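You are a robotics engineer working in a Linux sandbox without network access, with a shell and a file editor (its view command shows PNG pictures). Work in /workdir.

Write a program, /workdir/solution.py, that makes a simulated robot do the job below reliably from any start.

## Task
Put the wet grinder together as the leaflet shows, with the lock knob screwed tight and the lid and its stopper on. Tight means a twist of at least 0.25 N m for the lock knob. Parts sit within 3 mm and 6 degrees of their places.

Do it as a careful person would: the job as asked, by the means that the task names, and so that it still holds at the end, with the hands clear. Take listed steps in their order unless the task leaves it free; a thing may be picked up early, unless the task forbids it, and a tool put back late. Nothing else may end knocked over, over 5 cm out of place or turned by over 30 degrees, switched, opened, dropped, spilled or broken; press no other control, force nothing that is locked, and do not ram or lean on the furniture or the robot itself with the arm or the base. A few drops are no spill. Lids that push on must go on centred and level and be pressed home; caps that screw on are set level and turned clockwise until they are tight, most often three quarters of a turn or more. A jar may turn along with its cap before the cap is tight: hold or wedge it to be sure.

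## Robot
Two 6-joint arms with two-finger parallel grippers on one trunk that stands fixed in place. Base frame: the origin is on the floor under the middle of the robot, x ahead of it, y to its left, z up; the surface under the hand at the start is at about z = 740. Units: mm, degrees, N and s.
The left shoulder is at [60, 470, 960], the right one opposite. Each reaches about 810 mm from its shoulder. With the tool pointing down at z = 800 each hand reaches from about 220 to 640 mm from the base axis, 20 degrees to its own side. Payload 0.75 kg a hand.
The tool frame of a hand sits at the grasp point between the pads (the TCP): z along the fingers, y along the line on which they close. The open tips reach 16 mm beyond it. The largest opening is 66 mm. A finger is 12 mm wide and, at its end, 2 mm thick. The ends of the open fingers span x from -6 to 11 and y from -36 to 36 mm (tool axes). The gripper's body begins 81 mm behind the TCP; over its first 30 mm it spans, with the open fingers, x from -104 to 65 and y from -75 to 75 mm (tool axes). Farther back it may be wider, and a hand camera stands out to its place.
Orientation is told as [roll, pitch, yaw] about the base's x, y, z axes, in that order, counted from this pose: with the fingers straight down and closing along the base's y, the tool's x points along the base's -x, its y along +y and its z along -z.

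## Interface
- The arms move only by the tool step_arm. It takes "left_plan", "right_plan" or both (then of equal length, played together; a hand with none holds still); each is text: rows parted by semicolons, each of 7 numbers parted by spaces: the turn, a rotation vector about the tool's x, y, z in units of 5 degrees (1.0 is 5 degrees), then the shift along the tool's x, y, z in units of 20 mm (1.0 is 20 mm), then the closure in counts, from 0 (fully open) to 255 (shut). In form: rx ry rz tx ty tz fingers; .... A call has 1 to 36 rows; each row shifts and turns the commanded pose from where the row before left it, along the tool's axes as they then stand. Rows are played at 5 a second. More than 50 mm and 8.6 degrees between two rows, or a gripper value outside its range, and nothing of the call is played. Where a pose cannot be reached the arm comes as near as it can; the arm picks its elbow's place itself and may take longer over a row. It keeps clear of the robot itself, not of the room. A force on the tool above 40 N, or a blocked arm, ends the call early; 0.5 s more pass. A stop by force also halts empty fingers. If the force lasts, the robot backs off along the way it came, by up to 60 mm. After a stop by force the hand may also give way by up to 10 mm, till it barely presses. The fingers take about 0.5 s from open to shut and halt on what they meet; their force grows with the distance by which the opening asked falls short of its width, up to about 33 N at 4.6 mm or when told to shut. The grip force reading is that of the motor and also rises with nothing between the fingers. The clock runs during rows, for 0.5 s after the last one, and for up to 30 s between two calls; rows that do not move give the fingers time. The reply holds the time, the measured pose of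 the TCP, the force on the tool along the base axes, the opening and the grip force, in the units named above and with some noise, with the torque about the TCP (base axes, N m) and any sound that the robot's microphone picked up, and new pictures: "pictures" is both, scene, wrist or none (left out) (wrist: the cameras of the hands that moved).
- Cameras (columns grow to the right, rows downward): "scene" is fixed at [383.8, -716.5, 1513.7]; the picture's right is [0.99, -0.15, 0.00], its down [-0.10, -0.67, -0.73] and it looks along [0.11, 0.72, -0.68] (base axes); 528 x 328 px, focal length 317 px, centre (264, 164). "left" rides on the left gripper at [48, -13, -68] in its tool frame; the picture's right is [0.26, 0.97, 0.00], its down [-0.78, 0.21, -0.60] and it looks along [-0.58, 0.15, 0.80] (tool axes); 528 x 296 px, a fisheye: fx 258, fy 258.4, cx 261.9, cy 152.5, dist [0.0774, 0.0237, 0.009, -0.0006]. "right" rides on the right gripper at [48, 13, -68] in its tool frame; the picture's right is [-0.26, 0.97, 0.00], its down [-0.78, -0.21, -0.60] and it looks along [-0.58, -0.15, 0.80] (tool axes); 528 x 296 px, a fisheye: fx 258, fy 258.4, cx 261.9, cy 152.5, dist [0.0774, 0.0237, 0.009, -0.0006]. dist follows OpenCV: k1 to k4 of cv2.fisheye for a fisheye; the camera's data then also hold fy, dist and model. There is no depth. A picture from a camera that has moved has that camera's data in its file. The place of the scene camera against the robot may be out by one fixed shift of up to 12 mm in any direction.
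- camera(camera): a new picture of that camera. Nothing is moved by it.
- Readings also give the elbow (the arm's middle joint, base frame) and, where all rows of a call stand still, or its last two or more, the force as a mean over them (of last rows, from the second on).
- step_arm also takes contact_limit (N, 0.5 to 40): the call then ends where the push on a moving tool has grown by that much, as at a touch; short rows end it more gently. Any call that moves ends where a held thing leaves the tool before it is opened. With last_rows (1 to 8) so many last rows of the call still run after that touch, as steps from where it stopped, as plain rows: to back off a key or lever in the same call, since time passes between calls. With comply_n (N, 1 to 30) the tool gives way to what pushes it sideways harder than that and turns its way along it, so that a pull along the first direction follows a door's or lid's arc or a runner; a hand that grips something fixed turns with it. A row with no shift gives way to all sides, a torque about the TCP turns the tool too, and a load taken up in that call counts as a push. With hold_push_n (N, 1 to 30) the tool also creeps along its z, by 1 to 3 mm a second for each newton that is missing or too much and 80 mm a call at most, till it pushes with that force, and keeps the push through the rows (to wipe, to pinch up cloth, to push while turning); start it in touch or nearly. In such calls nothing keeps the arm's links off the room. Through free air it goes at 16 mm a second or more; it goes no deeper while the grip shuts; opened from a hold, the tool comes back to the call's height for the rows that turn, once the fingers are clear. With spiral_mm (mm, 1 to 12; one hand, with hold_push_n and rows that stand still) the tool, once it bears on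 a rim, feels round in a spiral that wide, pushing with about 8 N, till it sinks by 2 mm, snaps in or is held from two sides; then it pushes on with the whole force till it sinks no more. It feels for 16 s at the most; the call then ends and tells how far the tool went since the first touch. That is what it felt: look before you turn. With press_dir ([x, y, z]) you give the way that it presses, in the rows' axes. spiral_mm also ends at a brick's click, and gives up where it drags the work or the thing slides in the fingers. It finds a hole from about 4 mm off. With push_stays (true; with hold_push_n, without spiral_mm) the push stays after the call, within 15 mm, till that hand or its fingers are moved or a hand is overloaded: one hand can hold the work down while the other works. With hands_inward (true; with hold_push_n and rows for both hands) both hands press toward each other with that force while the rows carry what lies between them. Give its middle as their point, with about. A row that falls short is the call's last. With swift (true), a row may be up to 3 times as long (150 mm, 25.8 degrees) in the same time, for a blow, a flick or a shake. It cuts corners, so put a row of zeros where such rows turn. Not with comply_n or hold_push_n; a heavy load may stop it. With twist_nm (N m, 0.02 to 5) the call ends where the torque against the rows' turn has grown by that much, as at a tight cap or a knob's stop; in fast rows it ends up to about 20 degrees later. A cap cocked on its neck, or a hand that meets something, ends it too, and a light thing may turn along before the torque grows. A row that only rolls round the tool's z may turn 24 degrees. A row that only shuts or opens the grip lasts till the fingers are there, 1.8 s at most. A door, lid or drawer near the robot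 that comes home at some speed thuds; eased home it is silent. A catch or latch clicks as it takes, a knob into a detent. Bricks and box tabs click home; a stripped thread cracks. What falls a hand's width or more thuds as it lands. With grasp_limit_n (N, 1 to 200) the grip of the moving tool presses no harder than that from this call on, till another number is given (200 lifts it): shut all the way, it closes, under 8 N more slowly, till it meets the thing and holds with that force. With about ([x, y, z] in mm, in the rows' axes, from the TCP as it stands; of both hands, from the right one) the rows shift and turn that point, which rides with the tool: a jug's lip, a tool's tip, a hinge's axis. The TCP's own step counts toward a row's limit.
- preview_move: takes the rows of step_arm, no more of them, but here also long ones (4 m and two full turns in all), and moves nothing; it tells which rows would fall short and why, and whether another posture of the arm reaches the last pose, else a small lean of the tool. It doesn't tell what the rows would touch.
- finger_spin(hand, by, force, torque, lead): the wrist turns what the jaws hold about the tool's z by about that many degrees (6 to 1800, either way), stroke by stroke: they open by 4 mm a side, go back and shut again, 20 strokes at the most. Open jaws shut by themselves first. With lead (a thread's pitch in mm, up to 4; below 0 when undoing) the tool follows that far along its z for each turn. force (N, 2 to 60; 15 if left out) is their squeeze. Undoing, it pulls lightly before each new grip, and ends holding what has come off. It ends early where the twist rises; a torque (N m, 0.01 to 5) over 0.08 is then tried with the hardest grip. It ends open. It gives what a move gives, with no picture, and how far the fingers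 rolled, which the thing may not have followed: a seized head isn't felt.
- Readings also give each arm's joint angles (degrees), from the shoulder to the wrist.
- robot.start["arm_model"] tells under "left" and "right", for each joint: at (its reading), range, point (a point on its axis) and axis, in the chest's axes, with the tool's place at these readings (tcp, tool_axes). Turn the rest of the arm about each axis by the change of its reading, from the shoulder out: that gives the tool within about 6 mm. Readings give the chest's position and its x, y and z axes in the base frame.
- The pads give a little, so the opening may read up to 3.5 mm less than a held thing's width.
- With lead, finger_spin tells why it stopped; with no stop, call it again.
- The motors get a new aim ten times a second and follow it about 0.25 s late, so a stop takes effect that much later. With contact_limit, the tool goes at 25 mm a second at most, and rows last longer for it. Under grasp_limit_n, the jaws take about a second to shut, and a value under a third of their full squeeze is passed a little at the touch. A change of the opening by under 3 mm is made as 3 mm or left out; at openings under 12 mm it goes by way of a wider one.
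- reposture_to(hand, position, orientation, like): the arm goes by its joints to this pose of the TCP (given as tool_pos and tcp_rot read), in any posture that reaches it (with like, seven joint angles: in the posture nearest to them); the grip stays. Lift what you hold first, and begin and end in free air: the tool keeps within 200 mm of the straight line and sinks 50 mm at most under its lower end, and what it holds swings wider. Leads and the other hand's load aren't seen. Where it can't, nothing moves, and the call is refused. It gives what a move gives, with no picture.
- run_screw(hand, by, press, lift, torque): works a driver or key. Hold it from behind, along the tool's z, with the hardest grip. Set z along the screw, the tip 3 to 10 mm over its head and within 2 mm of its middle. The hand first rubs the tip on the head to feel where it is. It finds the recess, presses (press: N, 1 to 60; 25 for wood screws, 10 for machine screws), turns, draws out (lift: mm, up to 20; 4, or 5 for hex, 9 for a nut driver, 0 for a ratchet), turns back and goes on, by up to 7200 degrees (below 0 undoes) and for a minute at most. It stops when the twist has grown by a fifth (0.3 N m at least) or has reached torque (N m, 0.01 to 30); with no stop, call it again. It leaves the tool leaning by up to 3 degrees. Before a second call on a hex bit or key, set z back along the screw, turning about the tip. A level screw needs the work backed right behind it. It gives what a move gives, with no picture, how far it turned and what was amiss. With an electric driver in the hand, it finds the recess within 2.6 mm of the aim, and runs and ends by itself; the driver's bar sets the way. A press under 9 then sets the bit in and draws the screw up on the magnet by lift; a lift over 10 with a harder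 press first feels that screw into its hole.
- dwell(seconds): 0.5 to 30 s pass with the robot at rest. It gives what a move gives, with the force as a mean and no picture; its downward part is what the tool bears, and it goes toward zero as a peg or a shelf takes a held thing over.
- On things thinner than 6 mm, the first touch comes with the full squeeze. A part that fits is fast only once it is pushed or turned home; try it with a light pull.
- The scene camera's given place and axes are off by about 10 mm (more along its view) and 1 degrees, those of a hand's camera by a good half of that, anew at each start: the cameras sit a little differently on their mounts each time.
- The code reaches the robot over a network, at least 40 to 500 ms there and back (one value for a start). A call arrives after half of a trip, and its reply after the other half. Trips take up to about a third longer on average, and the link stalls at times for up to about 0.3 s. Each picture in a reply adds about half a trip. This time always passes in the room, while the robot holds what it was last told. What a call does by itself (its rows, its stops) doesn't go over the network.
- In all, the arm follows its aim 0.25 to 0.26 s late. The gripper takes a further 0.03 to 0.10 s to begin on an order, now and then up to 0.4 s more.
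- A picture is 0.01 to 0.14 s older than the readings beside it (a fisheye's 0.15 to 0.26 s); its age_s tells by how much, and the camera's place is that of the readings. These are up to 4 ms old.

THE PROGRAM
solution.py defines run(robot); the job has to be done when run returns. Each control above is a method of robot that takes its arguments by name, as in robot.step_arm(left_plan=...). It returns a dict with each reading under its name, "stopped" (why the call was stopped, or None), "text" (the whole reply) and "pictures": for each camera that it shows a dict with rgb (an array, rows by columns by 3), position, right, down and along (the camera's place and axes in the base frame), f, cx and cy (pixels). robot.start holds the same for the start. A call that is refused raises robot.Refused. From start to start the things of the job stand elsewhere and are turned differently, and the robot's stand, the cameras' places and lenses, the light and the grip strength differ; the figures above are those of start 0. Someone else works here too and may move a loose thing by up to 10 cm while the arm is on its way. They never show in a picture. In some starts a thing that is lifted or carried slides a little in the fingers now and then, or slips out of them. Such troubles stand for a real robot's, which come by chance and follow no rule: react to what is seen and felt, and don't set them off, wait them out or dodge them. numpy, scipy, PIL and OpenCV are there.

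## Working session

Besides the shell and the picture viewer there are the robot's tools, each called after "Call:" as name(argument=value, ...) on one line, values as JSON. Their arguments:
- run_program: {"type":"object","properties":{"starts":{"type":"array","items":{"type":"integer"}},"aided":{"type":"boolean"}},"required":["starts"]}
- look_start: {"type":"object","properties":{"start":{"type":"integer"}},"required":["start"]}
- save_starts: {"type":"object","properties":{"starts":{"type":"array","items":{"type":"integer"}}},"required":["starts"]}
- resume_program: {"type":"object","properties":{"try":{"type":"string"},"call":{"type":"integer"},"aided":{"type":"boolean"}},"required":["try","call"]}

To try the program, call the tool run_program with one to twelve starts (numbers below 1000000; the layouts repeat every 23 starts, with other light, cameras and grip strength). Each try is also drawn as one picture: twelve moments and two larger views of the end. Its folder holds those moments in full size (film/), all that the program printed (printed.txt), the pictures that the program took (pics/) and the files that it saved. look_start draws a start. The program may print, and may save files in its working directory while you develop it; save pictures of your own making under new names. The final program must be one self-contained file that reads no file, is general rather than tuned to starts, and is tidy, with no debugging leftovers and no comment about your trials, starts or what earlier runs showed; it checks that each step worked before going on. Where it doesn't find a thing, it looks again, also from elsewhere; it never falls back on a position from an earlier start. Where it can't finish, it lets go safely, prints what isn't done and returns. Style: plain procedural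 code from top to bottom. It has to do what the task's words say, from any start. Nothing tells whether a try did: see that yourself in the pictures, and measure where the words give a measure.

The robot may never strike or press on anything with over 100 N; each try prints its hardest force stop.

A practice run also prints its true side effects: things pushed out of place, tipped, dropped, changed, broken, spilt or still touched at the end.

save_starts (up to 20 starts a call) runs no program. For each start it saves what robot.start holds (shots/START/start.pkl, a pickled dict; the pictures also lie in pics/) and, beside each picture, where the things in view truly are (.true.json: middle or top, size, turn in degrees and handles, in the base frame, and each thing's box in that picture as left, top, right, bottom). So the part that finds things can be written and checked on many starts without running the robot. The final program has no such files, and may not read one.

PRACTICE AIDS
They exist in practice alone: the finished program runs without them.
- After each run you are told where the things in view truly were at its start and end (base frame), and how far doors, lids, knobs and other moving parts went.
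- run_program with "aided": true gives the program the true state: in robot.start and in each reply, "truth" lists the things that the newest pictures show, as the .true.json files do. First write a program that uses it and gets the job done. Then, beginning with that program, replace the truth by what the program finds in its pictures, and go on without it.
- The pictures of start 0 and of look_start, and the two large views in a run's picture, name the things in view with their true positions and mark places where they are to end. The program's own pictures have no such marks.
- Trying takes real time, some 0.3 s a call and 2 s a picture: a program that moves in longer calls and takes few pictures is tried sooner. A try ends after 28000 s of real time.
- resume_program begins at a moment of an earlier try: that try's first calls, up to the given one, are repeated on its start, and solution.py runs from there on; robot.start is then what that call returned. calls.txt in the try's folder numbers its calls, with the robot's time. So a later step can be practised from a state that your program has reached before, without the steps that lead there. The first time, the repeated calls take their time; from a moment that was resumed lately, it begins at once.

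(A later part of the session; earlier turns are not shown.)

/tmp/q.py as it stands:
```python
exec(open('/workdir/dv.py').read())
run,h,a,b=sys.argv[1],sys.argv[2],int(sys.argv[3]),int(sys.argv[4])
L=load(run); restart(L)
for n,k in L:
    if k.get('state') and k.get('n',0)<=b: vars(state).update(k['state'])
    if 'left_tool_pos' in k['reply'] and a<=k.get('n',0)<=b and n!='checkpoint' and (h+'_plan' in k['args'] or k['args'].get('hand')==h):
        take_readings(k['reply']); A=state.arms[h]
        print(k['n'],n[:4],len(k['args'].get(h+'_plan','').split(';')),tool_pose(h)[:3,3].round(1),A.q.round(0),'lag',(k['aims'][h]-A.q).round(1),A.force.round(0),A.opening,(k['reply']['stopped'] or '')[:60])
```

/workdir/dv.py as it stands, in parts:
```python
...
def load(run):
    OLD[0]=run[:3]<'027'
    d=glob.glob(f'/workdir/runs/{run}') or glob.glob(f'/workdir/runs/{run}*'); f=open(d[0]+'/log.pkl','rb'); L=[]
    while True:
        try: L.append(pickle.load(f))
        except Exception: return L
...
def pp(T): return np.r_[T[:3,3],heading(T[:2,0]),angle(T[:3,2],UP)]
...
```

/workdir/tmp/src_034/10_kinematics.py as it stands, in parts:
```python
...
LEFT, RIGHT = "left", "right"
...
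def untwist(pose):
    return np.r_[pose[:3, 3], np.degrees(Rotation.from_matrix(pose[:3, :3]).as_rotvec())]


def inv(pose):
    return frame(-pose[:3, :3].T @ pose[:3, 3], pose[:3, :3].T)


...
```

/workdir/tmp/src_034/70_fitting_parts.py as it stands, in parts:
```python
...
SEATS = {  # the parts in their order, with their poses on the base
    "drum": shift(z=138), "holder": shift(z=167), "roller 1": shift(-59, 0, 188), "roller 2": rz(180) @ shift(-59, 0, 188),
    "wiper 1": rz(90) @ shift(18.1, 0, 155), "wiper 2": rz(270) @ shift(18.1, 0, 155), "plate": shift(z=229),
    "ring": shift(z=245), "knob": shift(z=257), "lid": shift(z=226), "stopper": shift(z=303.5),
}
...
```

Call:
run_program(starts=[67,52,64,62,54,48], aided=true)

```text
start 67: the program ran to its end; ended at 959 s after 576 calls; force stops 6, the hardest at 40 N; side effects: none; picture: runs/034_start67/film.png
truly, at the start (base frame, mm): grinder base middle [407.0, 53.0, 875.0], turned -91.0 degrees; grinder drum middle [365.0, 372.0, 795.0], turned -86.0 degrees; roller holder middle [600.0, -156.0, 771.0], turned -143.0 degrees; stone roller middle [319.0, -137.0, 782.0], turned -90.0 degrees; batter wiper middle [290.0, -368.0, 785.0], turned -90.0 degrees; stone roller middle [319.0, -242.0, 782.0], turned -90.0 degrees; batter wiper middle [350.0, -368.0, 785.0], turned -90.0 degrees; pressure plate middle [475.0, -190.0, 756.0], turned 180.0 degrees; buffer ring middle [569.0, -330.0, 746.0], turned -102.0 degrees; grinder lid middle [599.0, 352.0, 792.0], turned 3.0 degrees; lid stopper middle [405.0, -287.0, 763.0], turned 159.0 degrees; lock knob middle [433.0, -402.0, 760.0], turned 158.0 degrees; draining board middle [390.0, -260.0, 751.0], turned -90.0 degrees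; draining board middle [430.0, 334.0, 744.0], turned -88.0 degrees
truly, at the end (base frame, mm): grinder base middle [362.0, 70.0, 875.0], turned -92.0 degrees; grinder drum middle [364.0, 69.0, 926.0], turned -178.0 degrees; roller holder middle [363.0, 70.0, 938.0], turned -91.0 degrees; stone roller middle [271.0, -190.0, 781.0], turned 29.0 degrees; batter wiper middle [290.0, -368.0, 785.0], turned -90.0 degrees; stone roller middle [363.0, 18.0, 927.0], turned -91.0 degrees; batter wiper middle [350.0, -368.0, 785.0], turned -90.0 degrees; pressure plate middle [475.0, -190.0, 756.0], turned 180.0 degrees; buffer ring middle [569.0, -330.0, 746.0], turned -102.0 degrees; grinder lid middle [599.0, 352.0, 792.0], turned 3.0 degrees; lid stopper middle [405.0, -287.0, 763.0], turned 159.0 degrees; lock knob middle [433.0, -402.0, 760.0], turned 158.0 degrees; draining board middle [430.0, 334.0, 744.0], turned -88.0 degrees; draining board middle [390.0, -260.0, 751.0], turned -90.0 degrees
] stopped: stopped in row 4 (left hand): the force on the tool passed its limit at 40 N (the readings are from after the stop); the commanded pose is now the measured one
Trouble: the left arm was stopped on its way.
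== trouble 486: call 486 t 808 cpu 75 wall 1390
   [494] fit roller 2 in fitted by l: 0.45 d [ 0.  -0.1 -0.   0.2  0.9 -0.1]
   PEEK roller 2 at [ 287.3 -178.6  780.5 -150.1    1.8] [([273.0, -193.0, 782.0], 30.0, 27), ([363.0, 18.0, 927.0], -91.0, 101)]
   [517] fit board in find_again by rrr: 0.59 d [ 1.1 -1.   0.   0.2  0.  -0. ]
   [517] fit wiper 1 in find_again by rrr: 0.54 d [ 0.8  0.  -0.2 -0.  -0.   0.6]
   [517] fit wiper 2 in find_again by rrr: 0.45 d [ 0.6  0.2 -0.  -0.  -0.  -0.1]
   [517] search roller 2 [ 282.5 -185.8  781.7 -150.1    0.3] 0.43
   [523] fit roller 2 in confirm by l: 0.63 d [-0.1 -0.4 -0.6  0.4  0.2 -0. ]
   [525] fit roller 2 in confirm by l: 0.54 d [-0.1  0.  -0.3  1.8  0.5  0. ]
   [530] close_on left roller 2 opening 49.8
   [531] stopped: stopped in row 6 (left hand): the force on the tool passed its limit at 40 N (the readings are from after the stop); the commanded pose is now the measured one
Trouble: the left arm was stopped: stopped in row 6 (left hand): the force on the tool passed its limit at 40 N (the readings are from after the stop); the commanded pose is now the measured one.
== trouble 531: call 531 t 889 cpu 79 wall 1506
   [538] stopped: stopped in row 3 (left hand): the force on the tool passed its limit at 40 N (the readings are from after the stop); the commanded pose is now the measured one
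Trouble: the left arm was stopped on its way.
== trouble 539: call 539 t 902 cpu 81 wall 1529
   [546] stopped: stopped in row 4 (left hand): the force on the tool passed its limit at 40 N (the readings are from after the stop); the commanded pose is now the measured one
Trouble: the left arm was stopped on its way.
== trouble 547: call 547 t 914 cpu 82 wall 1549
   [554] stopped: stopped in row 3 (left hand): the force on the tool passed its limit at 40 N (the readings are from after the stop); the commanded pose is now the measured one
Trouble: the left arm was stopped on its way.
== trouble 555: call 555 t 928 cpu 85 wall 1573
Not done: roller 2, wiper 1, wiper 2, plate, ring, knob, lid, stopper.
   [563] fit roller 2 in fitted by l: 0.43 d [-0.2  0.1  0.1  0.1  0.3 -0.4]
   PEEK roller 2 at [ 289.3 -182.2  780.9 -150.2    2.1] [([271.0, -190.0, 781.0], 29.0, 34), ([363.0, 18.0, 927.0], -91.0, 101)]

start 52: the program ran to its end; ended at 585 s after 393 calls; force stops 7, the hardest at 40 N; side effects: none; picture: runs/034_start52/film.png
truly, at the start (base frame, mm): grinder base middle [475.0, 92.0, 875.0], turned -89.0 degrees; grinder drum middle [325.0, 378.0, 795.0], turned 76.0 degrees; roller holder middle [657.0, -142.0, 771.0], turned -111.0 degrees; stone roller middle [301.0, -102.0, 774.0], turned 103.0 degrees; batter wiper middle [364.0, -386.0, 785.0], turned -78.0 degrees; stone roller middle [366.0, -257.0, 782.0], turned -78.0 degrees; batter wiper middle [423.0, -374.0, 785.0], turned -78.0 degrees; pressure plate middle [519.0, -223.0, 756.0], turned 102.0 degrees; buffer ring middle [490.0, -92.0, 754.0], turned 35.0 degrees; grinder lid middle [635.0, 464.0, 791.0], turned 117.0 degrees; lid stopper middle [467.0, -300.0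, 763.0], turned 102.0 degrees; lock knob middle [560.0, -341.0, 760.0], turned 173.0 degrees; draining board middle [440.0, -260.0, 751.0], turned -78.0 degrees; draining board middle [460.0, 393.0, 744.0], turned -90.0 degrees
truly, at the end (base frame, mm): grinder base middle [393.0, 88.0, 875.0], turned -90.0 degrees; grinder drum middle [396.0, 87.0, 926.0], turned 95.0 degrees; roller holder middle [396.0, 87.0, 938.0], turned -90.0 degrees; stone roller middle [338.0, -93.0, 774.0], turned 103.0 degrees; batter wiper middle [365.0, -384.0, 785.0], turned -79.0 degrees; stone roller middle [266.0, -241.0, 774.0], turned -180.0 degrees; batter wiper middle [424.0, -372.0, 785.0], turned -79.0 degrees; pressure plate middle [521.0, -223.0, 756.0], turned 101.0 degrees; grinder lid middle [635.0, 464.0, 791.0], turned 117.0 degrees; lid stopper middle [469.0, -300.0, 763.0], turned 101.0 degrees; lock knob middle [562.0, -341.0, 760.0], turned 172.0 degrees; draining board middle [460.0, 393.0, 744.0], turned -90.0 degrees; draining board middle [442.0, -259.0, 751.0], turned -79.0 degrees
102.0, 774.0], 103.0, 0), ([265.0, -212.0, 774.0], 180.0, 74)]
   [324] fit roller 1 in confirm by l: 0.50 d [-0.8 -4.6 -2.7 -0.8  0.5 -0.5]
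   [326] fit roller 1 in confirm by l: 0.45 d [ 0.2  0.1  0.  -0.2 -0.3  0.1]
   [332] close_on left roller 1 opening 49.8
   [333] stopped: stopped in row 6 (left hand): the force on the tool passed its limit at 40 N (the readings are from after the stop); the commanded pose is now the measured one
Trouble: the left arm was stopped: stopped in row 6 (left hand): the force on the tool passed its limit at 40 N (the readings are from after the stop); the commanded pose is now the measured one.
== trouble 333: call 333 t 504 cpu 63 wall 895
   [339] stopped: stopped (left hand): the force on the tool passed its limit at 40 N (the readings are from after the stop); the commanded pose is now the measured one
   [340] stopped: stopped in row 5 (left hand): the force on the tool passed its limit at 40 N (the readings are from after the stop); the commanded pose is now the measured one
Trouble: the left arm was stopped on its way.
== trouble 341: call 341 t 516 cpu 65 wall 920
   [348] stopped: stopped in row 4 (left hand): the force on the tool passed its limit at 40 N (the readings are from after the stop); the commanded pose is now the measured one
Trouble: the left arm was stopped on its way.
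== trouble 349: call 349 t 526 cpu 66 wall 940
   [356] stopped: stopped in row 5 (left hand): the force on the tool passed its limit at 40 N (the readings are from after the stop); the commanded pose is now the measured one
Trouble: the left arm was stopped on its way.
== trouble 357: call 357 t 538 cpu 67 wall 960
   [364] stopped: stopped in row 4 (left hand): the force on the tool passed its limit at 40 N (the readings are from after the stop); the commanded pose is now the measured one
Trouble: the left arm was stopped on its way.
== trouble 365: call 365 t 548 cpu 68 wall 979
   [372] stopped: stopped in row 3 (left hand): the force on the tool passed its limit at 40 N (the readings are from after the stop); the commanded pose is now the measured one
Trouble: the left arm was stopped on its way.
== trouble 373: call 373 t 558 cpu 69 wall 997
Not done: roller 1, roller 2, wiper 1, wiper 2, plate, ring, knob, lid, stopper.
   [381] fit roller 1 in fitted by l: 0.27 d [ 0.1  0.1  0.5 -0.2 -0.3  0.1]
   PEEK roller 1 at [ 246.2 -210.6  771.1   -0.4    1. ] [([338.0, -93.0, 774.0], 103.0, 65), ([266.0, -241.0, 774.0], -180.0, 123)]

start 64: the program ran to its end; ended at 1870 s after 1268 calls; force stops 1, the hardest at 40 N; side effects: none; picture: runs/034_start64/film.png
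truly, at the start (base frame, mm): grinder base middle [496.0, 92.0, 875.0], turned -93.0 degrees; grinder drum middle [386.0, 393.0, 795.0], turned 171.0 degrees; roller holder middle [575.0, -140.0, 779.0], turned -90.0 degrees; stone roller middle [419.0, -137.0, 782.0], turned -90.0 degrees; batter wiper middle [390.0, -368.0, 785.0], turned -90.0 degrees; stone roller middle [419.0, -242.0, 782.0], turned -90.0 degrees; batter wiper middle [450.0, -368.0, 785.0], turned -90.0 degrees; pressure plate middle [694.0, -161.0, 748.0], turned -176.0 degrees; buffer ring middle [591.0, -274.0, 754.0], turned 106.0 degrees; grinder lid middle [646.0, 450.0, 792.0], turned 175.0 degrees; lid stopper middle [530.0, -346.0, 763.0], turned -84.0 degrees; lock knob middle [606.0, -373.0, 760.0], turned -76.0 degrees; draining board middle [515.0, 381.0, 744.0], turned -87.0 degrees; draining board middle [490.0, -260.0, 751.0], turned -90.0 degrees
truly, at the end (base frame, mm): grinder base middle [416.0, 111.0, 875.0], turned -96.0 degrees; grinder drum middle [418.0, 111.0, 925.0], turned 72.0 degrees; roller holder middle [418.0, 111.0, 938.0], turned -96.0 degrees; stone roller middle [425.0, 161.0, 927.0], turned 82.0 degrees; batter wiper middle [360.0, 117.0, 931.0], turned 174.0 degrees; stone roller middle [412.0, 59.0, 928.0], turned -94.0 degrees; batter wiper middle [475.0, 105.0, 931.0], turned -6.0 degrees; pressure plate middle [418.0, 112.0, 977.0], turned 7.0 degrees; grinder lid middle [417.0, 112.0, 1010.0], turned 119.0 degrees; lid stopper middle [417.0, 111.0, 1059.0], turned -41.0 degrees; lock knob middle [418.0, 111.0, 1009.0], turned 28.0 degrees; draining board middle [515.0, 381.0, 744.0], turned -87.0 degrees; draining board middle [490.0, -260.0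, 751.0], turned -90.0 degrees; lunch carrier leaflet middle [-40.0, 691.0, 1113.0], turned 0.0 degrees
 0.   0.  -0. ]
   [1136] fit lid in misplacement by r: 0.49 d [ 0.9  1.   1.2  0.  -0.  -0. ]
   [1136] fit drum in misplacement by r: 0.54 d [ 1.4  1.2  0.4  0.  -0.  -0. ]
   [1136] fit lid in misplacement by l: 0.56 d [ 0.1 -0.2 -0.2  0.  -0.  -0. ]
   [1136] fit drum in misplacement by l: 0.00 d [0. 0. 0. 0. 0. 0.]
   error [ 0.83  0.2  -0.35] views 66 apart
== lid lined up: call 1136 t 1705 cpu 124 wall 2928
   [1163] at 8 aside [0. 0.] miss [-0.2 -0.1 -1.  -0.4 -1.3 -0.4] short 0.0 push -3.2
   [1167] on: height 0.2 push 6.0 [ 0.7  -0.04 -0.19 -0.53 -1.15  0.04]
   [1178] fit lid in check_seat by l: 0.83 d [-0.4 -0.3 -5.7 -0.3 -0.4  0.1]
== lid on: call 1178 t 1746 cpu 124 wall 3051
   [1184] fit stopper in confirm by r: 0.64 d [-0.4  1.1 -0.  -0.   0.   0. ]
   [1186] fit stopper in confirm by r: 0.59 d [-0.1 -0.   0.2  0.   0.  -0. ]
   [1192] close_on right stopper opening 16.3
   [1194] fit stopper in fitted by r: 0.60 d [-0.3 -0.3  0.2 -0.2 -0.6 -0.1]
   [1197] fit stopper in fitted by r: 0.47 d [ 0.  -0.   0.  -0.3  0.2 -0.1]
   [1213] fit stopper in confirm by l: 0.34 d [-0.1 -0.1 -0.3 -0.   0.   0. ]
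   [1215] fit stopper in confirm by l: 0.23 d [ 0.1 -0.8 -0.8  0.1  0.1 -0. ]
   [1223] close_on left stopper opening 16.3
   [1225] fit stopper in fitted by l: 0.26 d [-0.5 -0.   0.7  0.4 -0.4 -0.1]
== stopper held: call 1225 t 1812 cpu 127 wall 3134
   [1240] fit stopper in fitted by l: 0.49 d [-0.5  0.2  0.6 -0.5 -2.7  0.1]
   [1240] fit stopper in fitted by rrl: 0.37 d [ 0.2 -0.  -0.3  0.1  1.2 -0. ]
   [1240] fit stopper in fitted by rrl: 0.38 d [ 0.   0.2  0.2 -0.4 -0.1  0.1]
   [1240] fit stopper in misplacement by r: 0.32 d [ 1.   0.6 -0.1  0.   0.   0. ]
   [1240] fit lid in misplacement by r: 0.37 d [ 0.4 -0.9  0.3 -0.   0.  -0. ]
   [1240] fit stopper in misplacement by r: 0.33 d [ 0.9  0.3  0.4  0.  -0.   0. ]
   [1240] fit lid in misplacement by r: 0.21 d [ 0.3  0.2  1.1 -0.   0.  -0. ]
   [1240] fit stopper in misplacement by l: 0.47 d [ 0.1 -0.1 -0.2 -0.  -0.  -0. ]
   [1240] fit lid in misplacement by l: 0.71 d [-0.7  0.1 -0.5 -0.  -0.  -0. ]
   error [ 0.92 -0.22 -0.08] views 44 apart
== stopper lined up: call 1240 t 1837 cpu 129 wall 3175
   [1248] at 11 aside [0. 0.] miss [-0.4  0.  -0.4 -0.7 -0.5 -0.2] short 0.0 push 4.4
   [1253] on: height 2.0 push 9.7 [-0.04 -0.07 -1.96 -0.09  0.16 -0.03]
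   [1264] fit stopper in check_seat by l: 0.50 d [-1.1  1.2 -5.8 -0.3  0.7 -0. ]
== stopper on: call 1264 t 1862 cpu 129 wall 3251
DONE

start 62: the program ran to its end; ended at 4038 s after 1480 calls; force stops 0; side effects: grinder roller1 on the floor; picture: runs/034_start62/film.png
truly, at the start (base frame, mm): grinder base middle [497.0, 77.0, 875.0], turned -4.0 degrees; grinder drum middle [371.0, 433.0, 795.0], turned 3.0 degrees; roller holder middle [592.0, -134.0, 779.0], turned -56.0 degrees; stone roller middle [419.0, -137.0, 782.0], turned -90.0 degrees; batter wiper middle [390.0, -368.0, 785.0], turned -90.0 degrees; stone roller middle [419.0, -242.0, 782.0], turned -90.0 degrees; batter wiper middle [450.0, -368.0, 785.0], turned -90.0 degrees; pressure plate middle [648.0, -232.0, 753.0], turned -11.0 degrees; buffer ring middle [731.0, -365.0, 746.0], turned 110.0 degrees; grinder lid middle [632.0, 353.0, 792.0], turned 90.0 degrees; lid stopper middle [535.0, -257.0, 763.0], turned -169.0 degrees; lock knob middle [573.0, -367.0, 760.0], turned -91.0 degrees; draining board middle [490.0, -260.0, 751.0], turned -90.0 degrees
truly, at the end (base frame, mm): grinder base middle [390.0, 97.0, 875.0], turned -6.0 degrees; grinder drum middle [391.0, 98.0, 926.0], turned 6.0 degrees; roller holder middle [389.0, 99.0, 938.0], turned -7.0 degrees; batter wiper middle [390.0, -368.0, 785.0], turned -90.0 degrees; batter wiper middle [450.0, -368.0, 785.0], turned -90.0 degrees; pressure plate middle [648.0, -232.0, 753.0], turned -11.0 degrees; buffer ring middle [731.0, -365.0, 746.0], turned 110.0 degrees; grinder lid middle [632.0, 353.0, 792.0], turned 90.0 degrees; lid stopper middle [535.0, -257.0, 763.0], turned -169.0 degrees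; lock knob middle [573.0, -367.0, 760.0], turned -91.0 degrees; draining board middle [510.0, 354.0, 744.0], turned -90.0 degrees; draining board middle [490.0, -260.0, 751.0], turned -90.0 degrees; lunch carrier leaflet middle [-40.0, 691.0, 1113.0], turned 0.0 degrees
] search roller 2 [ 231.9 -220.1  773.8  -88.1    0. ] 0.14
   [1023] search roller 2 [ 816.6 -137.   773.8   94.1    0.1] 0.20
Trouble: no way to fetch the roller 2.
== trouble 1023: call 1023 t 2599 cpu 439 wall 3404
   [1039] search roller 2 [710.1 252.5 766.5 -62.2  94. ] 0.24
   [1051] search roller 2 [ 615.1 -246.3  783.4  175.    15. ] 0.21
   [1063] search roller 2 [ 572.8 -357.7  764.3 -107.4   97.6] 0.13
   [1125] search roller 2 [827.8 115.1 774.  -95.7   0. ] 0.26
Trouble: no way to fetch the roller 2.
== trouble 1125: call 1125 t 2909 cpu 495 wall 3766
   [1139] search roller 2 [ 840.6  118.5  770.6 -102.6   34. ] 0.21
   [1150] search roller 2 [ 835.6   22.9  772.9 -156.6  103.9] 0.17
   [1161] search roller 2 [ 651.6 -226.4  778.2   82.8   22.9] 0.19
   [1173] search roller 2 [ 836.6  118.1  773.1 -107.4   31.3] 0.17
   [1237] search roller 2 [ 727.1 -588.1  784.7  107.5   46.7] 0.18
   [1243] fit roller 2 in confirm by r: 0.02 d [-0.2 -0.5  0.  -0.5  0.4  0.5]
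Trouble: the roller 2 is not where it was.
== trouble 1243: call 1243 t 3283 cpu 563 wall 4211
   [1257] search roller 2 [ 561.2 -372.6  788.5   95.9   25.2] 0.29
   [1267] search roller 2 [ 813.1 -224.8  773.9  -88.5    0. ] 0.19
   [1277] search roller 2 [ 266.3 -530.   786.7    5.5   56.5] 0.18
   [1287] search roller 2 [269.8 -99.4 783.1  -5.6  58.7] 0.20
   [1297] search roller 2 [ 647.6 -234.6  772.7   -8.7   85.5] 0.18
   [1301] fit roller 2 in confirm by r: 0.04 d [ 2.4 -0.8  0.8  1.2  4.6 -0.1]
Trouble: the roller 2 is not where it was.
== trouble 1301: call 1301 t 3493 cpu 631 wall 4463
   [1315] fit board in find_again by rrr: 0.15 d [-0.9  0.3 -0.1 -0.  -0.1 -0.2]
   [1315] fit plate in find_again by rrr: 0.53 d [-0.1  0.2 -0.   0.6  0.1 -0. ]
   [1315] fit stopper in find_again by rrr: 0.50 d [-0.6  0.1  0.1 -0.  -0.   0. ]
   [1315] fit knob in find_again by rrr: 0.52 d [-0.1 -0.5  0.2 -0.  -0.   1.6]
   [1315] search roller 2 [630.2 188.4 793.7 -60.   60.5] 0.21
   [1327] search roller 2 [ 699.8 -578.6  783.   -92.6   96.7] 0.15
   [1391] search roller 2 [ 816.9 -137.5  773.8  -87.8    0.1] 0.20
   [1404] search roller 2 [ 836.6  100.2  773.7 -180.     0.2] 0.15
   [1468] search roller 2 [ 727.  -589.   784.3  104.4   48.6] 0.17
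   [1474] fit roller 2 in confirm by r: 0.01 d [ 2.1  0.7  0.8  2.9 -3.1 -3.6]
Trouble: the roller 2 is not where it was.
== trouble 1474: call 1474 t 4026 cpu 719 wall 5164
Not done: roller 2, wiper 1, wiper 2, plate, ring, knob, lid, stopper.

start 54: the program ran to its end; ended at 1879 s after 1236 calls; force stops 0; side effects: none; picture: runs/034_start54/film.png
truly, at the start (base frame, mm): grinder base middle [531.0, 126.0, 875.0], turned 177.0 degrees; grinder drum middle [380.0, 515.0, 795.0], turned -16.0 degrees; roller holder middle [721.0, -148.0, 771.0], turned -106.0 degrees; stone roller middle [419.0, -137.0, 782.0], turned -90.0 degrees; batter wiper middle [390.0, -368.0, 785.0], turned -90.0 degrees; stone roller middle [419.0, -242.0, 782.0], turned -90.0 degrees; batter wiper middle [450.0, -368.0, 785.0], turned -90.0 degrees; pressure plate middle [600.0, -218.0, 756.0], turned -148.0 degrees; buffer ring middle [623.0, -299.0, 754.0], turned -9.0 degrees; grinder lid middle [644.0, 428.0, 792.0], turned 89.0 degrees; lid stopper middle [508.0, -212.0, 763.0], turned -102.0 degrees; lock knob middle [752.0, -406.0, 752.0], turned -53.0 degrees; draining board middle [490.0, -260.0, 751.0], turned -90.0 degrees
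truly, at the end (base frame, mm): grinder base middle [467.0, 171.0, 875.0], turned 176.0 degrees; grinder drum middle [467.0, 168.0, 925.0], turned -80.0 degrees; roller holder middle [467.0, 169.0, 938.0], turned -3.0 degrees; stone roller middle [518.0, 167.0, 927.0], turned -4.0 degrees; batter wiper middle [462.0, 110.0, 931.0], turned -95.0 degrees; stone roller middle [415.0, 173.0, 927.0], turned 176.0 degrees; batter wiper middle [469.0, 226.0, 931.0], turned 86.0 degrees; pressure plate middle [467.0, 169.0, 977.0], turned -115.0 degrees; buffer ring middle [467.0, 170.0, 991.0], turned 104.0 degrees; grinder lid middle [467.0, 169.0, 1010.0], turned 40.0 degrees; lid stopper middle [466.0, 170.0, 1059.0], turned -105.0 degrees; lock knob middle [467.0, 169.0, 1009.0], turned 55.0 degrees; draining board middle [522.0, 430.0, 744.0], turned -91.0 degrees; draining board middle [490.0, -260.0, 751.0], turned -90.0 degrees; lunch carrier leaflet middle [-40.0, 691.0, 1113.0], turned 0.0 degrees
 0.  -0.   0. ]
   [1105] fit lid in misplacement by r: 0.42 d [-1.6  0.3  0.4 -0.  -0.  -0. ]
   [1105] fit drum in misplacement by r: 0.58 d [-0.4 -0.1  0.  -0.  -0.   0. ]
   [1105] fit lid in misplacement by l: 0.71 d [-0.1  0.1  0.2 -0.   0.   0. ]
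   [1105] fit drum in misplacement by l: 0.00 d [0. 0. 0. 0. 0. 0.]
   error [-0.85  0.65  0.19] views 55 apart
== lid lined up: call 1105 t 1705 cpu 116 wall 3070
   [1123] at 8 aside [0. 0.] miss [ 0.2 -0.1 -0.3 -1.3 -1.2  0.5] short 1.3 push 7.0
   [1127] on: height 1.4 push 5.2 [ 0.12  0.04 -1.35 -0.65 -0.4  -0.01]
   [1138] fit lid in check_seat by l: 0.81 d [ 0.7 -1.4 -4.   0.1 -0.1 -0.1]
== lid on: call 1138 t 1740 cpu 116 wall 3163
   [1144] fit stopper in confirm by r: 0.59 d [ 0.3 -0.  -0.3 -0.   0.1 -0. ]
   [1146] fit stopper in confirm by r: 0.57 d [ 0.4  0.  -0.1  0.   0.1  0. ]
   [1151] close_on right stopper opening 16.2
   [1153] fit stopper in fitted by r: 0.56 d [-0.5 -0.7 -0.1 -0.6  0.7 -0.1]
   [1156] fit stopper in fitted by r: 0.44 d [-0.  -0.1  0.3  0.2 -0.3 -0. ]
   [1172] fit stopper in confirm by l: 0.48 d [ 0.7 -1.  -0.4  0.1  0.1 -0. ]
   [1174] fit stopper in confirm by l: 0.41 d [ 0.4 -0.6 -0.5  0.1  0.1  0. ]
   [1183] close_on left stopper opening 16.5
   [1185] fit stopper in fitted by l: 0.24 d [ 0.2  0.3 -1.  -0.8  0.2  0.3]
== stopper held: call 1185 t 1809 cpu 118 wall 3256
   [1199] fit stopper in fitted by l: 0.54 d [-0.1 -0.   0.3  0.2 -2.1 -0.1]
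   [1199] fit stopper in fitted by rrl: 0.32 d [ 0.1 -0.  -0.4  0.1 -0.1 -0. ]
   [1199] fit stopper in fitted by rrl: 0.31 d [ 0.  -0.1 -0.2 -0.2 -1.8  0. ]
   [1199] fit stopper in misplacement by r: 0.14 d [-0.5  0.4  0.1 -0.  -0.   0. ]
   [1199] fit lid in misplacement by r: 0.37 d [ 0.5 -1.3 -1.  -0.   0.  -0. ]
   [1199] fit stopper in misplacement by r: 0.24 d [ 1.  -1.   0.6  0.  -0.   0. ]
   [1199] fit lid in misplacement by r: 0.34 d [-0.1  0.1  0.9  0.   0.  -0. ]
   [1199] fit stopper in misplacement by l: 0.54 d [ 0.2 -0.1 -0.4 -0.  -0.   0. ]
   [1199] fit lid in misplacement by l: 0.69 d [ 0.9 -1.5  0.2  0.   0.  -0. ]
   error [ 0.42 -0.14 -0.97] views 71 apart
== stopper lined up: call 1199 t 1834 cpu 120 wall 3292
   [1214] at 11 aside [0. 0.] miss [ 0.5 -0.3 -0.2  0.6 -0.3  0.3] short 0.0 push -0.7
   [1221] on: height 0.0 push 8.2 [-0.66 -0.47 -0.05  0.75 -0.27  0.32]
   [1232] fit stopper in check_seat by l: 0.53 d [-0.5  1.1 -4.8 -0.1  0.5 -0. ]
== stopper on: call 1232 t 1870 cpu 121 wall 3400
DONE

start 48: the program ran to its end; ended at 1931 s after 1174 calls; force stops 0; side effects: none; picture: runs/034_start48/film.png
truly, at the start (base frame, mm): grinder base middle [457.0, 79.0, 875.0], turned 80.0 degrees; grinder drum middle [318.0, 416.0, 795.0], turned 73.0 degrees; roller holder middle [596.0, -125.0, 776.0], turned -3.0 degrees; stone roller middle [369.0, -137.0, 782.0], turned -90.0 degrees; batter wiper middle [340.0, -368.0, 785.0], turned -90.0 degrees; stone roller middle [369.0, -242.0, 782.0], turned -90.0 degrees; batter wiper middle [400.0, -368.0, 785.0], turned -90.0 degrees; pressure plate middle [659.0, -227.0, 748.0], turned -122.0 degrees; buffer ring middle [525.0, -119.0, 754.0], turned -97.0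 degrees; grinder lid middle [598.0, 383.0, 792.0], turned 91.0 degrees; lid stopper middle [470.0, -260.0, 763.0], turned 11.0 degrees; lock knob middle [632.0, -353.0, 752.0], turned 16.0 degrees; draining board middle [440.0, -260.0, 751.0], turned -90.0 degrees; draining board middle [476.0, 380.0, 744.0], turned -89.0 degrees
truly, at the end (base frame, mm): grinder base middle [420.0, 109.0, 875.0], turned 74.0 degrees; grinder drum middle [419.0, 109.0, 925.0], turned 99.0 degrees; roller holder middle [417.0, 109.0, 938.0], turned 74.0 degrees; stone roller middle [432.0, 160.0, 928.0], turned 76.0 degrees; batter wiper middle [472.0, 93.0, 931.0], turned -16.0 degrees; stone roller middle [403.0, 59.0, 928.0], turned -106.0 degrees; batter wiper middle [363.0, 124.0, 931.0], turned 164.0 degrees; pressure plate middle [417.0, 110.0, 977.0], turned -88.0 degrees; grinder lid middle [419.0, 109.0, 1010.0], turned 65.0 degrees; lid stopper middle [419.0, 109.0, 1059.0], turned 85.0 degrees; lock knob middle [418.0, 110.0, 1009.0], turned 147.0 degrees; draining board middle [476.0, 380.0, 744.0], turned -89.0 degrees; draining board middle [440.0, -260.0, 751.0], turned -90.0 degrees
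 0.   0.  -0. ]
   [1049] fit lid in misplacement by r: 0.55 d [-0.4 -0.1  2.   0.   0.  -0. ]
   [1049] fit drum in misplacement by r: 0.57 d [ 1.7 -0.3  0.9  0.  -0.   0. ]
   [1049] fit lid in misplacement by l: 0.65 d [-0.5  0.2  0.3  0.   0.  -0. ]
   [1049] fit drum in misplacement by l: 0.00 d [0. 0. 0. 0. 0. 0.]
   error [-0.63  0.56  0.2 ] views 60 apart
== lid lined up: call 1049 t 1748 cpu 109 wall 3071
   [1068] at 8 aside [0. 0.] miss [-0.1 -0.  -1.3 -1.  -1.1  0.3] short 0.0 push -7.7
   [1072] on: height 0.4 push 5.5 [-0.21  0.04 -0.38 -0.38 -0.55 -0.03]
   [1083] fit lid in check_seat by l: 0.81 d [ 0.3 -0.3 -4.9 -0.2 -0.3 -0.1]
== lid on: call 1083 t 1789 cpu 109 wall 3183
   [1089] fit stopper in confirm by r: 0.63 d [ 0.4  0.3 -0.2  0.   0.   0. ]
   [1091] fit stopper in confirm by r: 0.61 d [ 0.1 -0.2 -0.   0.   0.  -0. ]
   [1097] close_on right stopper opening 16.5
   [1099] fit stopper in fitted by r: 0.60 d [ 0.2  0.2  0.3 -0.2 -0.2  0.1]
   [1102] fit stopper in fitted by r: 0.58 d [ 0.  -0.  -0.1 -0.1  0.1  0. ]
   [1119] fit stopper in confirm by l: 0.32 d [ 0.3 -0.3 -0.6  0.   0.   0. ]
   [1121] fit stopper in confirm by l: 0.27 d [-0.4 -0.9 -0.1  0.1 -0.   0. ]
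   [1130] close_on left stopper opening 16.5
   [1132] fit stopper in fitted by l: 0.39 d [ 0.9  0.1  0.8  0.5 -0.8 -0.2]
== stopper held: call 1132 t 1865 cpu 112 wall 3274
   [1145] fit stopper in fitted by l: 0.54 d [-0.1  0.2  0.7 -0.3 -0.9  0. ]
   [1145] fit stopper in fitted by rrl: 0.35 d [ 0.1 -0.1 -0.3  0.4  0.  -0.1]
   [1145] fit stopper in fitted by rrl: 0.36 d [-0.   0.1  0.3  0.6 -0.5 -0.2]
   [1145] fit stopper in misplacement by r: 0.28 d [ 1.5  0.4 -0.7  0.   0.  -0. ]
   [1145] fit lid in misplacement by r: 0.32 d [ 0.2 -0.4  0.6 -0.   0.   0. ]
   [1145] fit stopper in misplacement by r: 0.24 d [ 1.2 -0.3  1.6  0.  -0.  -0. ]
   [1145] fit lid in misplacement by r: 0.35 d [ 1.2 -0.9  1.4 -0.   0.  -0. ]
   [1145] fit stopper in misplacement by l: 0.53 d [ 0.2 -0.  -0.2  0.  -0.  -0. ]
   [1145] fit lid in misplacement by l: 0.76 d [ 0.1 -0.3 -0.1 -0.  -0.   0. ]
   error [ 0.72  0.57 -0.6 ] views 56 apart
== stopper lined up: call 1145 t 1892 cpu 115 wall 3320
   [1153] at 11 aside [0. 0.] miss [-0.2 -0.2 -1.6  0.  -1.  -0.1] short 0.0 push 1.1
   [1159] on: height 3.9 push 5.6 [-1.09  0.45 -3.86  0.46 -0.3   0.23]
   [1170] fit stopper in check_seat by l: 0.55 d [ 0.1 -0.5 -4.7  0.   1.  -0. ]
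== stopper on: call 1170 t 1922 cpu 115 wall 3437
DONE
```

```bash
cd /workdir; for s in 67 52 64 62 54 48; do echo == $s; grep "PEEK\|Trouble" runs/034_start$s/printed.txt | cut -c4-175 | grep -v "^uble: the left arm was stopped" | grep -v "lined" | head -16 | sed 's/\.0\([],]\)/\1/g; s/PEEK //; s/(base[^)]*)//' | tr -s ' '; done
```

```text
== 67
[344] before H y-1 t2 z938 |
[349] raised H y-1 t0 z938 |
[423] before H y+0 t0 z938 | R2 r51.0 s+0.8 y+0 t106 z946 |
[428] raised H y+1 t0 z938 | R2 r52.0 s+1.8 y+1 t101 z927 |
roller 2 at [ 294.1 -190. 781.8 -150. 0. ] [([271, -189, 782], 30, 32), ([363, 18, 927], -91, 101)]
roller 2 at [ 287.3 -178.6 780.5 -150.1 1.8] [([273, -193, 782], 30, 27), ([363, 18, 927], -91, 101)]
roller 2 at [ 289.3 -182.2 780.9 -150.2 2.1] [([271, -190, 781], 29, 34), ([363, 18, 927], -91, 101)]
== 52
[225] before H y+0 t0 z938 |
[230] raised H y+0 t0 z938 |
roller 1 at [ 247.2 -200. 773.8 0. 0. ] [([301, -102, 774], 103, 0), ([265, -238, 774], -180, 64)]
uble: the roller 1 is not where it was.
roller 1 at [ 247.2 -206. 773.8 0. 0. ] [([301, -102, 774], 103, 0), ([265, -212, 774], 180, 74)]
roller 1 at [ 246.2 -210.6 771.1 -0.4 1. ] [([338, -93, 774], 103, 65), ([266, -241, 774], -180, 123)]
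== 64
[282] before H y+0 t1 z938 |
[287] raised H y+0 t0 z938 |
roller 1 at [290.2 -86.9 773.8 60. 0. ] [([419, -137, 782], -90, 6), ([328, -90, 774], -119, 56)]
uble: the left hand did not get hold of the roller 1.
uble: the roller 1 is not where it was.
[420] before H y+1 t0 z938 | R2 r51.2 s+0.4 y+0 t77 z949 |
[425] raised H y+0 t0 z938 | R2 r52.1 s+1.5 y+2 t79 z927 |
roller 2 at [ 277.9 -71.9 773.8 -165. 0. ] [([258, -47, 774], 15, 61), ([413, 59, 927], -94, 79)]
uble: the roller 2 is not where it was.
[533] before H y+0 t0 z938 | R0 r51.2 s+0.4 y-1 t60 z948 | R2 r51.1 s+1.4 y+2 t79 z927 |
[538] raised H y-3 t0 z938 | R0 r51.5 s-1.6 y-2 t56 z927 | R2 r51.3 s-0.6 y+2 t79 z927 |
[612] before H y-1 t1 z938 | R0 r51.5 s-1.6 y-2 t56 z927 | W1 r59.4 s-0.8 y-1 t0 z932 | R2 r51.3 s-0.6 y+2 t79 z927 |
[617] raised H y-1 t0 z938 | R0 r51.6 s-2.6 y-2 t56 z927 | W1 r58.5 s-1.9 y-1 t0 z931 | R2 r51.2 s+0.4 y+2 t79 z927 |
[703] before H y+0 t0 z938 | R0 r50.5 s-1.7 y-2 t56 z927 | W1 r58.3 s+0.1 y+0 t0 z931 | R2 r52.3 s-0.5 y+2 t79 z927 | W3 r58.4 s-0.9 y+0 t0 z931 |
[708] raised H y+0 t0 z938 | R0 r50.5 s-1.7 y-2 t56 z927 | W1 r58.3 s+0.1 y+0 t0 z931 | R2 r52.3 s-0.5 y+2 t79 z927 | W3 r57.3 s-0.0 y+0 t0 z931 |
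uble: the knob is not where it was.
== 62
[324] before H y+1 t1 z938 |
[329] raised H y+1 t0 z938 |
roller 1 at [ 285.1 -88. 773.8 -150. 0. ] [([419, -137, 782], -90, 6), ([257, -66, 774], 30, 60)]
uble: the roller 1 is not where it was.
uble: no free way for the right arm.
roller 1 at [ 285.1 -88. 773.8 -150. 0. ] [([272, -96, 773], 31, 11), ([404, 53, 33], 30, 90)]
[478] before H y+0 t0 z938 | R2 r52.2 s+0.5 y+0 t11 z948 | R1 r43.2 s+19.6 y+36 t90 z33 |
[483] raised H y-1 t0 z938 | R2 r51.2 s+0.4 y-1 t11 z927 | R1 r44.2 s+19.7 y+36 t90 z33 |
uble: the roller 2 is not where it was.
uble: no way to fetch the roller 2.
uble: the roller 2 is not where it was.
uble: no way to fetch the roller 2.
uble: no way to fetch the roller 2.
uble: no way to fetch the roller 2.
uble: the roller 2 is not where it was.
uble: the roller 2 is not where it was.
== 54
[262] before H y-0 t1 z938 |
[267] raised H y-0 t0 z938 |
roller 1 at [286.2 -10. 773.8 90. 0. ] [([419, -137, 782], -90, 6), ([316, 3, 774], -90, 60)]
uble: the roller 1 is not where it was.
[369] before H y-0 t0 z938 | R2 r52.1 s+0.6 y+0 t61 z950 |
[374] raised H y-0 t0 z938 | R2 r51.2 s-0.4 y+1 t56 z927 |
roller 2 at [ 365.9 -41.9 773.8 -165. 0. ] [([338, -19, 774], 15, 61), ([417, 173, 927], 177, 56)]
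uble: the roller 2 is not where it was.
roller 2 at [ 365.9 -41.9 773.8 -165. 0. ] [([353, -64, 774], 15, 35), ([417, 173, 927], 177, 56)]
[506] before H y-0 t0 z938 | R0 r51.2 s-0.4 y-0 t35 z948 | R2 r51.2 s-0.4 y+1 t56 z927 |
[511] raised H y+1 t0 z938 | R0 r52.0 s+1.6 y-0 t34 z927 | R2 r51.2 s-0.4 y+0 t56 z928 |
[594] before H y+1 t0 z938 | R0 r52.0 s+1.6 y-0 t34 z927 | R2 r51.2 s-0.4 y+0 t56 z927 | W1 r57.1 s-0.0 y+0 t2 z932 |
[599] raised H y+1 t0 z938 | R0 r52.0 s+1.6 y-0 t34 z927 | R2 r51.2 s-0.4 y+0 t56 z927 | W1 r57.1 s+1.0 y+0 t0 z931 |
[674] before H y+1 t0 z938 | R0 r51.0 s+1.6 y-0 t34 z927 | W3 r59.1 s+0.1 y-1 t1 z931 | R2 r52.2 s-0.4 y+0 t56 z927 | W1 r57.0 s+2.0 y+0 t0 z931 |
[679] raised H y+1 t0 z938 | R0 r51.0 s+1.6 y-0 t34 z927 | W3 r59.2 s-0.9 y-1 t0 z931 | R2 r52.2 s-0.4 y+0 t56 z927 | W1 r57.1 s+1.0 y+0 t1 z931 |
uble: the plate is not where it was.
== 48
[271] before H y+0 t1 z938 |
[276] raised H y+0 t0 z938 |
roller 1 at [287.2 -70. 773.8 90. 0. ] [([369, -137, 782], -90, 6), ([318, -55, 774], -90, 57)]
uble: the roller 1 is not where it was.
[380] before H y+1 t0 z938 | R2 r51.6 s+1.3 y+1 t57 z947 |
[385] raised H y-2 t0 z938 | R2 r51.2 s-0.9 y+2 t57 z928 |
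roller 2 at [263.2 -62. 773.8 180. 0. ] [([249, -36, 774], 0, 56), ([403, 60, 928], -104, 57)]
uble: the roller 2 is not where it was.
[495] before H y+0 t0 z938 | R0 r51.2 s-0.9 y+0 t56 z949 | R2 r51.0 s+0.0 y+2 t57 z928 |
[500] raised H y+1 t0 z938 | R0 r52.9 s+0.6 y+2 t56 z927 | R2 r51.9 s+0.3 y+0 t56 z927 |
[583] before H y+0 t0 z938 | R0 r52.9 s+0.6 y+2 t56 z927 | R2 r51.9 s+0.3 y+0 t56 z927 | W1 r58.2 s+0.1 y+0 t0 z931 |
[588] raised H y+0 t0 z938 | R0 r52.9 s+0.6 y+2 t56 z927 | R2 r51.9 s+0.3 y+0 t56 z927 | W1 r58.2 s+0.1 y+0 t0 z931 |
[673] before H y+0 t0 z938 | R0 r52.9 s+0.6 y+2 t56 z927 | W3 r57.3 s-0.2 y+0 t1 z931 | R2 r51.9 s+0.3 y+0 t56 z927 | W1 r58.2 s+0.1 y+0 t0 z931 |
[678] raised H y+0 t0 z938 | R0 r53.2 s-0.4 y+2 t56 z927 | W3 r57.3 s-0.2 y+0 t0 z931 | R2 r51.6 s+1.3 y+0 t56 z927 | W1 r57.3 s-0.2 y+0 t0 z931 |
```

```bash
cd /workdir; export OMP_NUM_THREADS=1; python3 /tmp/q.py 034_start52 left 330 341 | cut -c1-200; python3 /tmp/q.py 034_start67 left 529 532 | cut -c1-200
```

```text
330 step 1 [ 254.5 -206.7  802.9] [ 70.  62.  45.  25.  35. -33.] lag [-0.  -0.7 -0.3  0.8 -0.4 -0.7] [-1.  2.  4.] 66.1 
331 step 3 [ 254.2 -207.4  802.8] [ 70.  62.  45.  25.  35. -33.] lag [-0.  -0.8 -0.2  0.6 -0.3 -0.4] [-6. 13.  4.] 49.8 
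332 step 4 [ 254.2 -207.4  802.8] [ 70.  62.  45.  25.  35. -33.] lag [-0.  -0.8 -0.2  0.6 -0.3 -0.4] [-5. 12.  4.] 49.8 
333 step 6 [ 251.5 -199.2  804.2] [ 70.  62.  43.  23.  40. -30.] lag [-0.3 -7.5 -1.8 -0.1 -0.2  0.8] [ 1. -4. -2.] 49.8 stopped in row 6 (left hand): the force on the tool passed i
336 repo 1 [ 252.2 -199.5  804.6] [ 70.  62.  43.  22.  40. -30.] lag [-0.  -2.2 -1.1  0.5 -0.4 -0.1] [ 1. -1. -6.] 49.8 
337 step 4 [ 252.3 -199.6  804.7] [ 70.  62.  43.  22.  39. -30.] lag [-0.  -2.1 -1.3  0.5 -0.2 -0.1] [ 1. -0. -6.] 49.8 
338 step 4 [ 252.  -196.   810.5] [ 70.  62.  42.  20.  43. -28.] lag [-0.2 -5.8 -1.   0.6 -0.6 -0.1] [  9. -23. -17.] 49.8 
339 repo 1 [ 252.2 -195.8  808.2] [ 70.  62.  42.  20.  43. -28.] lag [-0.  -2.4 -1.5  0.3 -0.   0. ] [ 1. -4. -3.] 49.8 stopped (left hand): the force on the tool passed its limit 
340 step 28 [ 262.2 -184.2  804.2] [ 70.  62.  42.  15.  45. -17.] lag [ -4.7 -38.2  23.9 -52.9  26.   93.1] [ 4. -9.  1.] 49.8 stopped in row 5 (left hand): the force on the tool passed i
341 step 3 [ 261.7 -185.9  807.4] [ 70.  61.  42.  15.  45. -18.] lag [ 0.  -2.1 -1.1 -0.4 -0.3  0.4] [  1.  -4. -10.] 49.8 
529 step 3 [ 281.3 -185.   812.3] [ 74.  59.  49. -16.  35.  21.] lag [-0.1 -0.9 -0.7  0.2 -0.2 -0. ] [-1.  1.  2.] 49.8 
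530 step 4 [ 281.3 -185.1  812.3] [ 74.  59.  49. -16.  35.  21.] lag [-0.1 -0.9 -0.9  0.2 -0.   0.1] [0. 1. 2.] 49.8 
531 step 6 [ 279.7 -179.5  822.8] [ 74.  59.  46. -13.  42.  18.] lag [-0.1 -7.2 -0.7 -0.4 -1.3 -0.1] [-1.  3. -2.] 49.8 stopped in row 6 (left hand): the force on the tool passed i
```

```bash
cd /workdir; export OMP_NUM_THREADS=1; python3 - <<'E'
exec(open('/workdir/dv.py').read())
for run in ('034_start67','032_start35','031_start35'):
  for n,k in load(run):
    if n=='checkpoint' and k['tag'].startswith('roller') and k['tag'].endswith('held'):
        s=k['state']; t=s['transfer']; nm=k['tag'][:8]
        if t.take: print(run,k['tag'],'twin',untwist(t.twin)[3:].round(1),'goal',untwist(inv(SEATS[nm])@s['seat']).round(1),'origin',pp(s['origins'][RIGHT]) if s['origins'] else None)
E
grep -n "Trouble\|roller 1" runs/034_start64/printed.txt | cut -c1-150 | sed -n 1,26p
```

```text
034_start67 roller 1 held twin [112.5   0.    0. ] goal [ 0. -0. -0.  0.  0.  0.] origin None
032_start35 roller 2 held twin [-90.  -0.  -0.] goal [-0. -0.  0. 12. -0. -0.] origin None
031_start35 roller 1 held twin [90.  0.  0.] goal [-0. -0.  0.  0.  0.  0.] origin None
031_start35 roller 2 held twin [-90.  -0.  -0.] goal [-0. -0.  0. 12. -0. -0.] origin None
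66:   [294] fit roller 1 in confirm by r: 0.53 d [0.3 0.8 0.3 0.  0.  0.4]
67:   [296] fit roller 1 in confirm by r: 0.56 d [-0.1 -0.   0.1  0.  -0.  -0.3]
68:   [303] close_on right roller 1 opening 49.8
69:   [305] fit roller 1 in fitted by r: 0.49 d [-0.1 -0.1  0.1 -0.3 -0.9 -0.2]
70:   [308] fit roller 1 in fitted by r: 0.38 d [-0.1 -0.   0.1  0.1 -0.7  0.1]
71:   PEEK roller 1 at [290.2 -86.9 773.8  60.    0. ] [([419.0, -137.0, 782.0], -90.0, 6), ([328.0, -90.0, 774.0], -119.0, 56)]
72:   [324] fit roller 1 in confirm by l: 0.18 d [ 1.7 -1.5  0.1  0.  -0.  -6.5]
73:   [326] fit roller 1 in confirm by l: 0.15 d [ 1.8 -0.2 -0.  -0.   0.  -2.9]
74:Trouble: the left hand did not get hold of the roller 1.
76:   [351] fit roller 1 in confirm by l: 0.05 d [-6.3 -4.3 -0.1  0.  -0.  -1.6]
77:Trouble: the roller 1 is not where it was.
81:   [367] search roller 1 [ 322.4 -113.6  773.5   81.5   20.6] 0.43
82:   [373] fit roller 1 in confirm by l: 0.48 d [-0.  -2.  -1.7 -0.3 -0.1  0. ]
83:   [375] fit roller 1 in confirm by l: 0.42 d [-0.2  0.1 -0.2  0.2  1.4 -0.4]
84:   [382] close_on left roller 1 opening 49.8
85:   [384] fit roller 1 in fitted by l: 0.42 d [-0.   0.3 -0.2 -0.5 -0.5  0. ]
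86:== roller 1 held: call 384 t 591 cpu 75 wall 1000
88:Trouble: the left arm was stopped on its way.
90:   [403] fit roller 1 in fitted by l: 0.28 d [-0.   0.   0.  -0.2 -0.4 -0.1]
91:   [403] fit roller 1 in fitted by rrl: 0.18 d [ 0.1  0.  -0.  -0.   0.  -0. ]
92:   [403] fit roller 1 in fitted by rrl: 0.18 d [ 0.   0.   0.  -0.3 -0.5 -0.2]
93:   [403] fit roller 1 in misplacement by r: 0.17 d [ 1.2  0.9  2.4 -0.   0.   0. ]
95:   [403] fit roller 1 in misplacement by r: 0.22 d [ 0.4  1.9  1.8  0.  -0.   0. ]
97:   [403] fit roller 1 in misplacement by l: 0.29 d [ 0. -0.  0. -0.  0. -0.]
101:== roller 1 lined up: call 404 t 0 cpu 79 wall 1071
106:   [426] fit roller 1 in check_seat by l: 0.15 d [-0.  -1.3 -4.8  0.  -0.   1.2]
```

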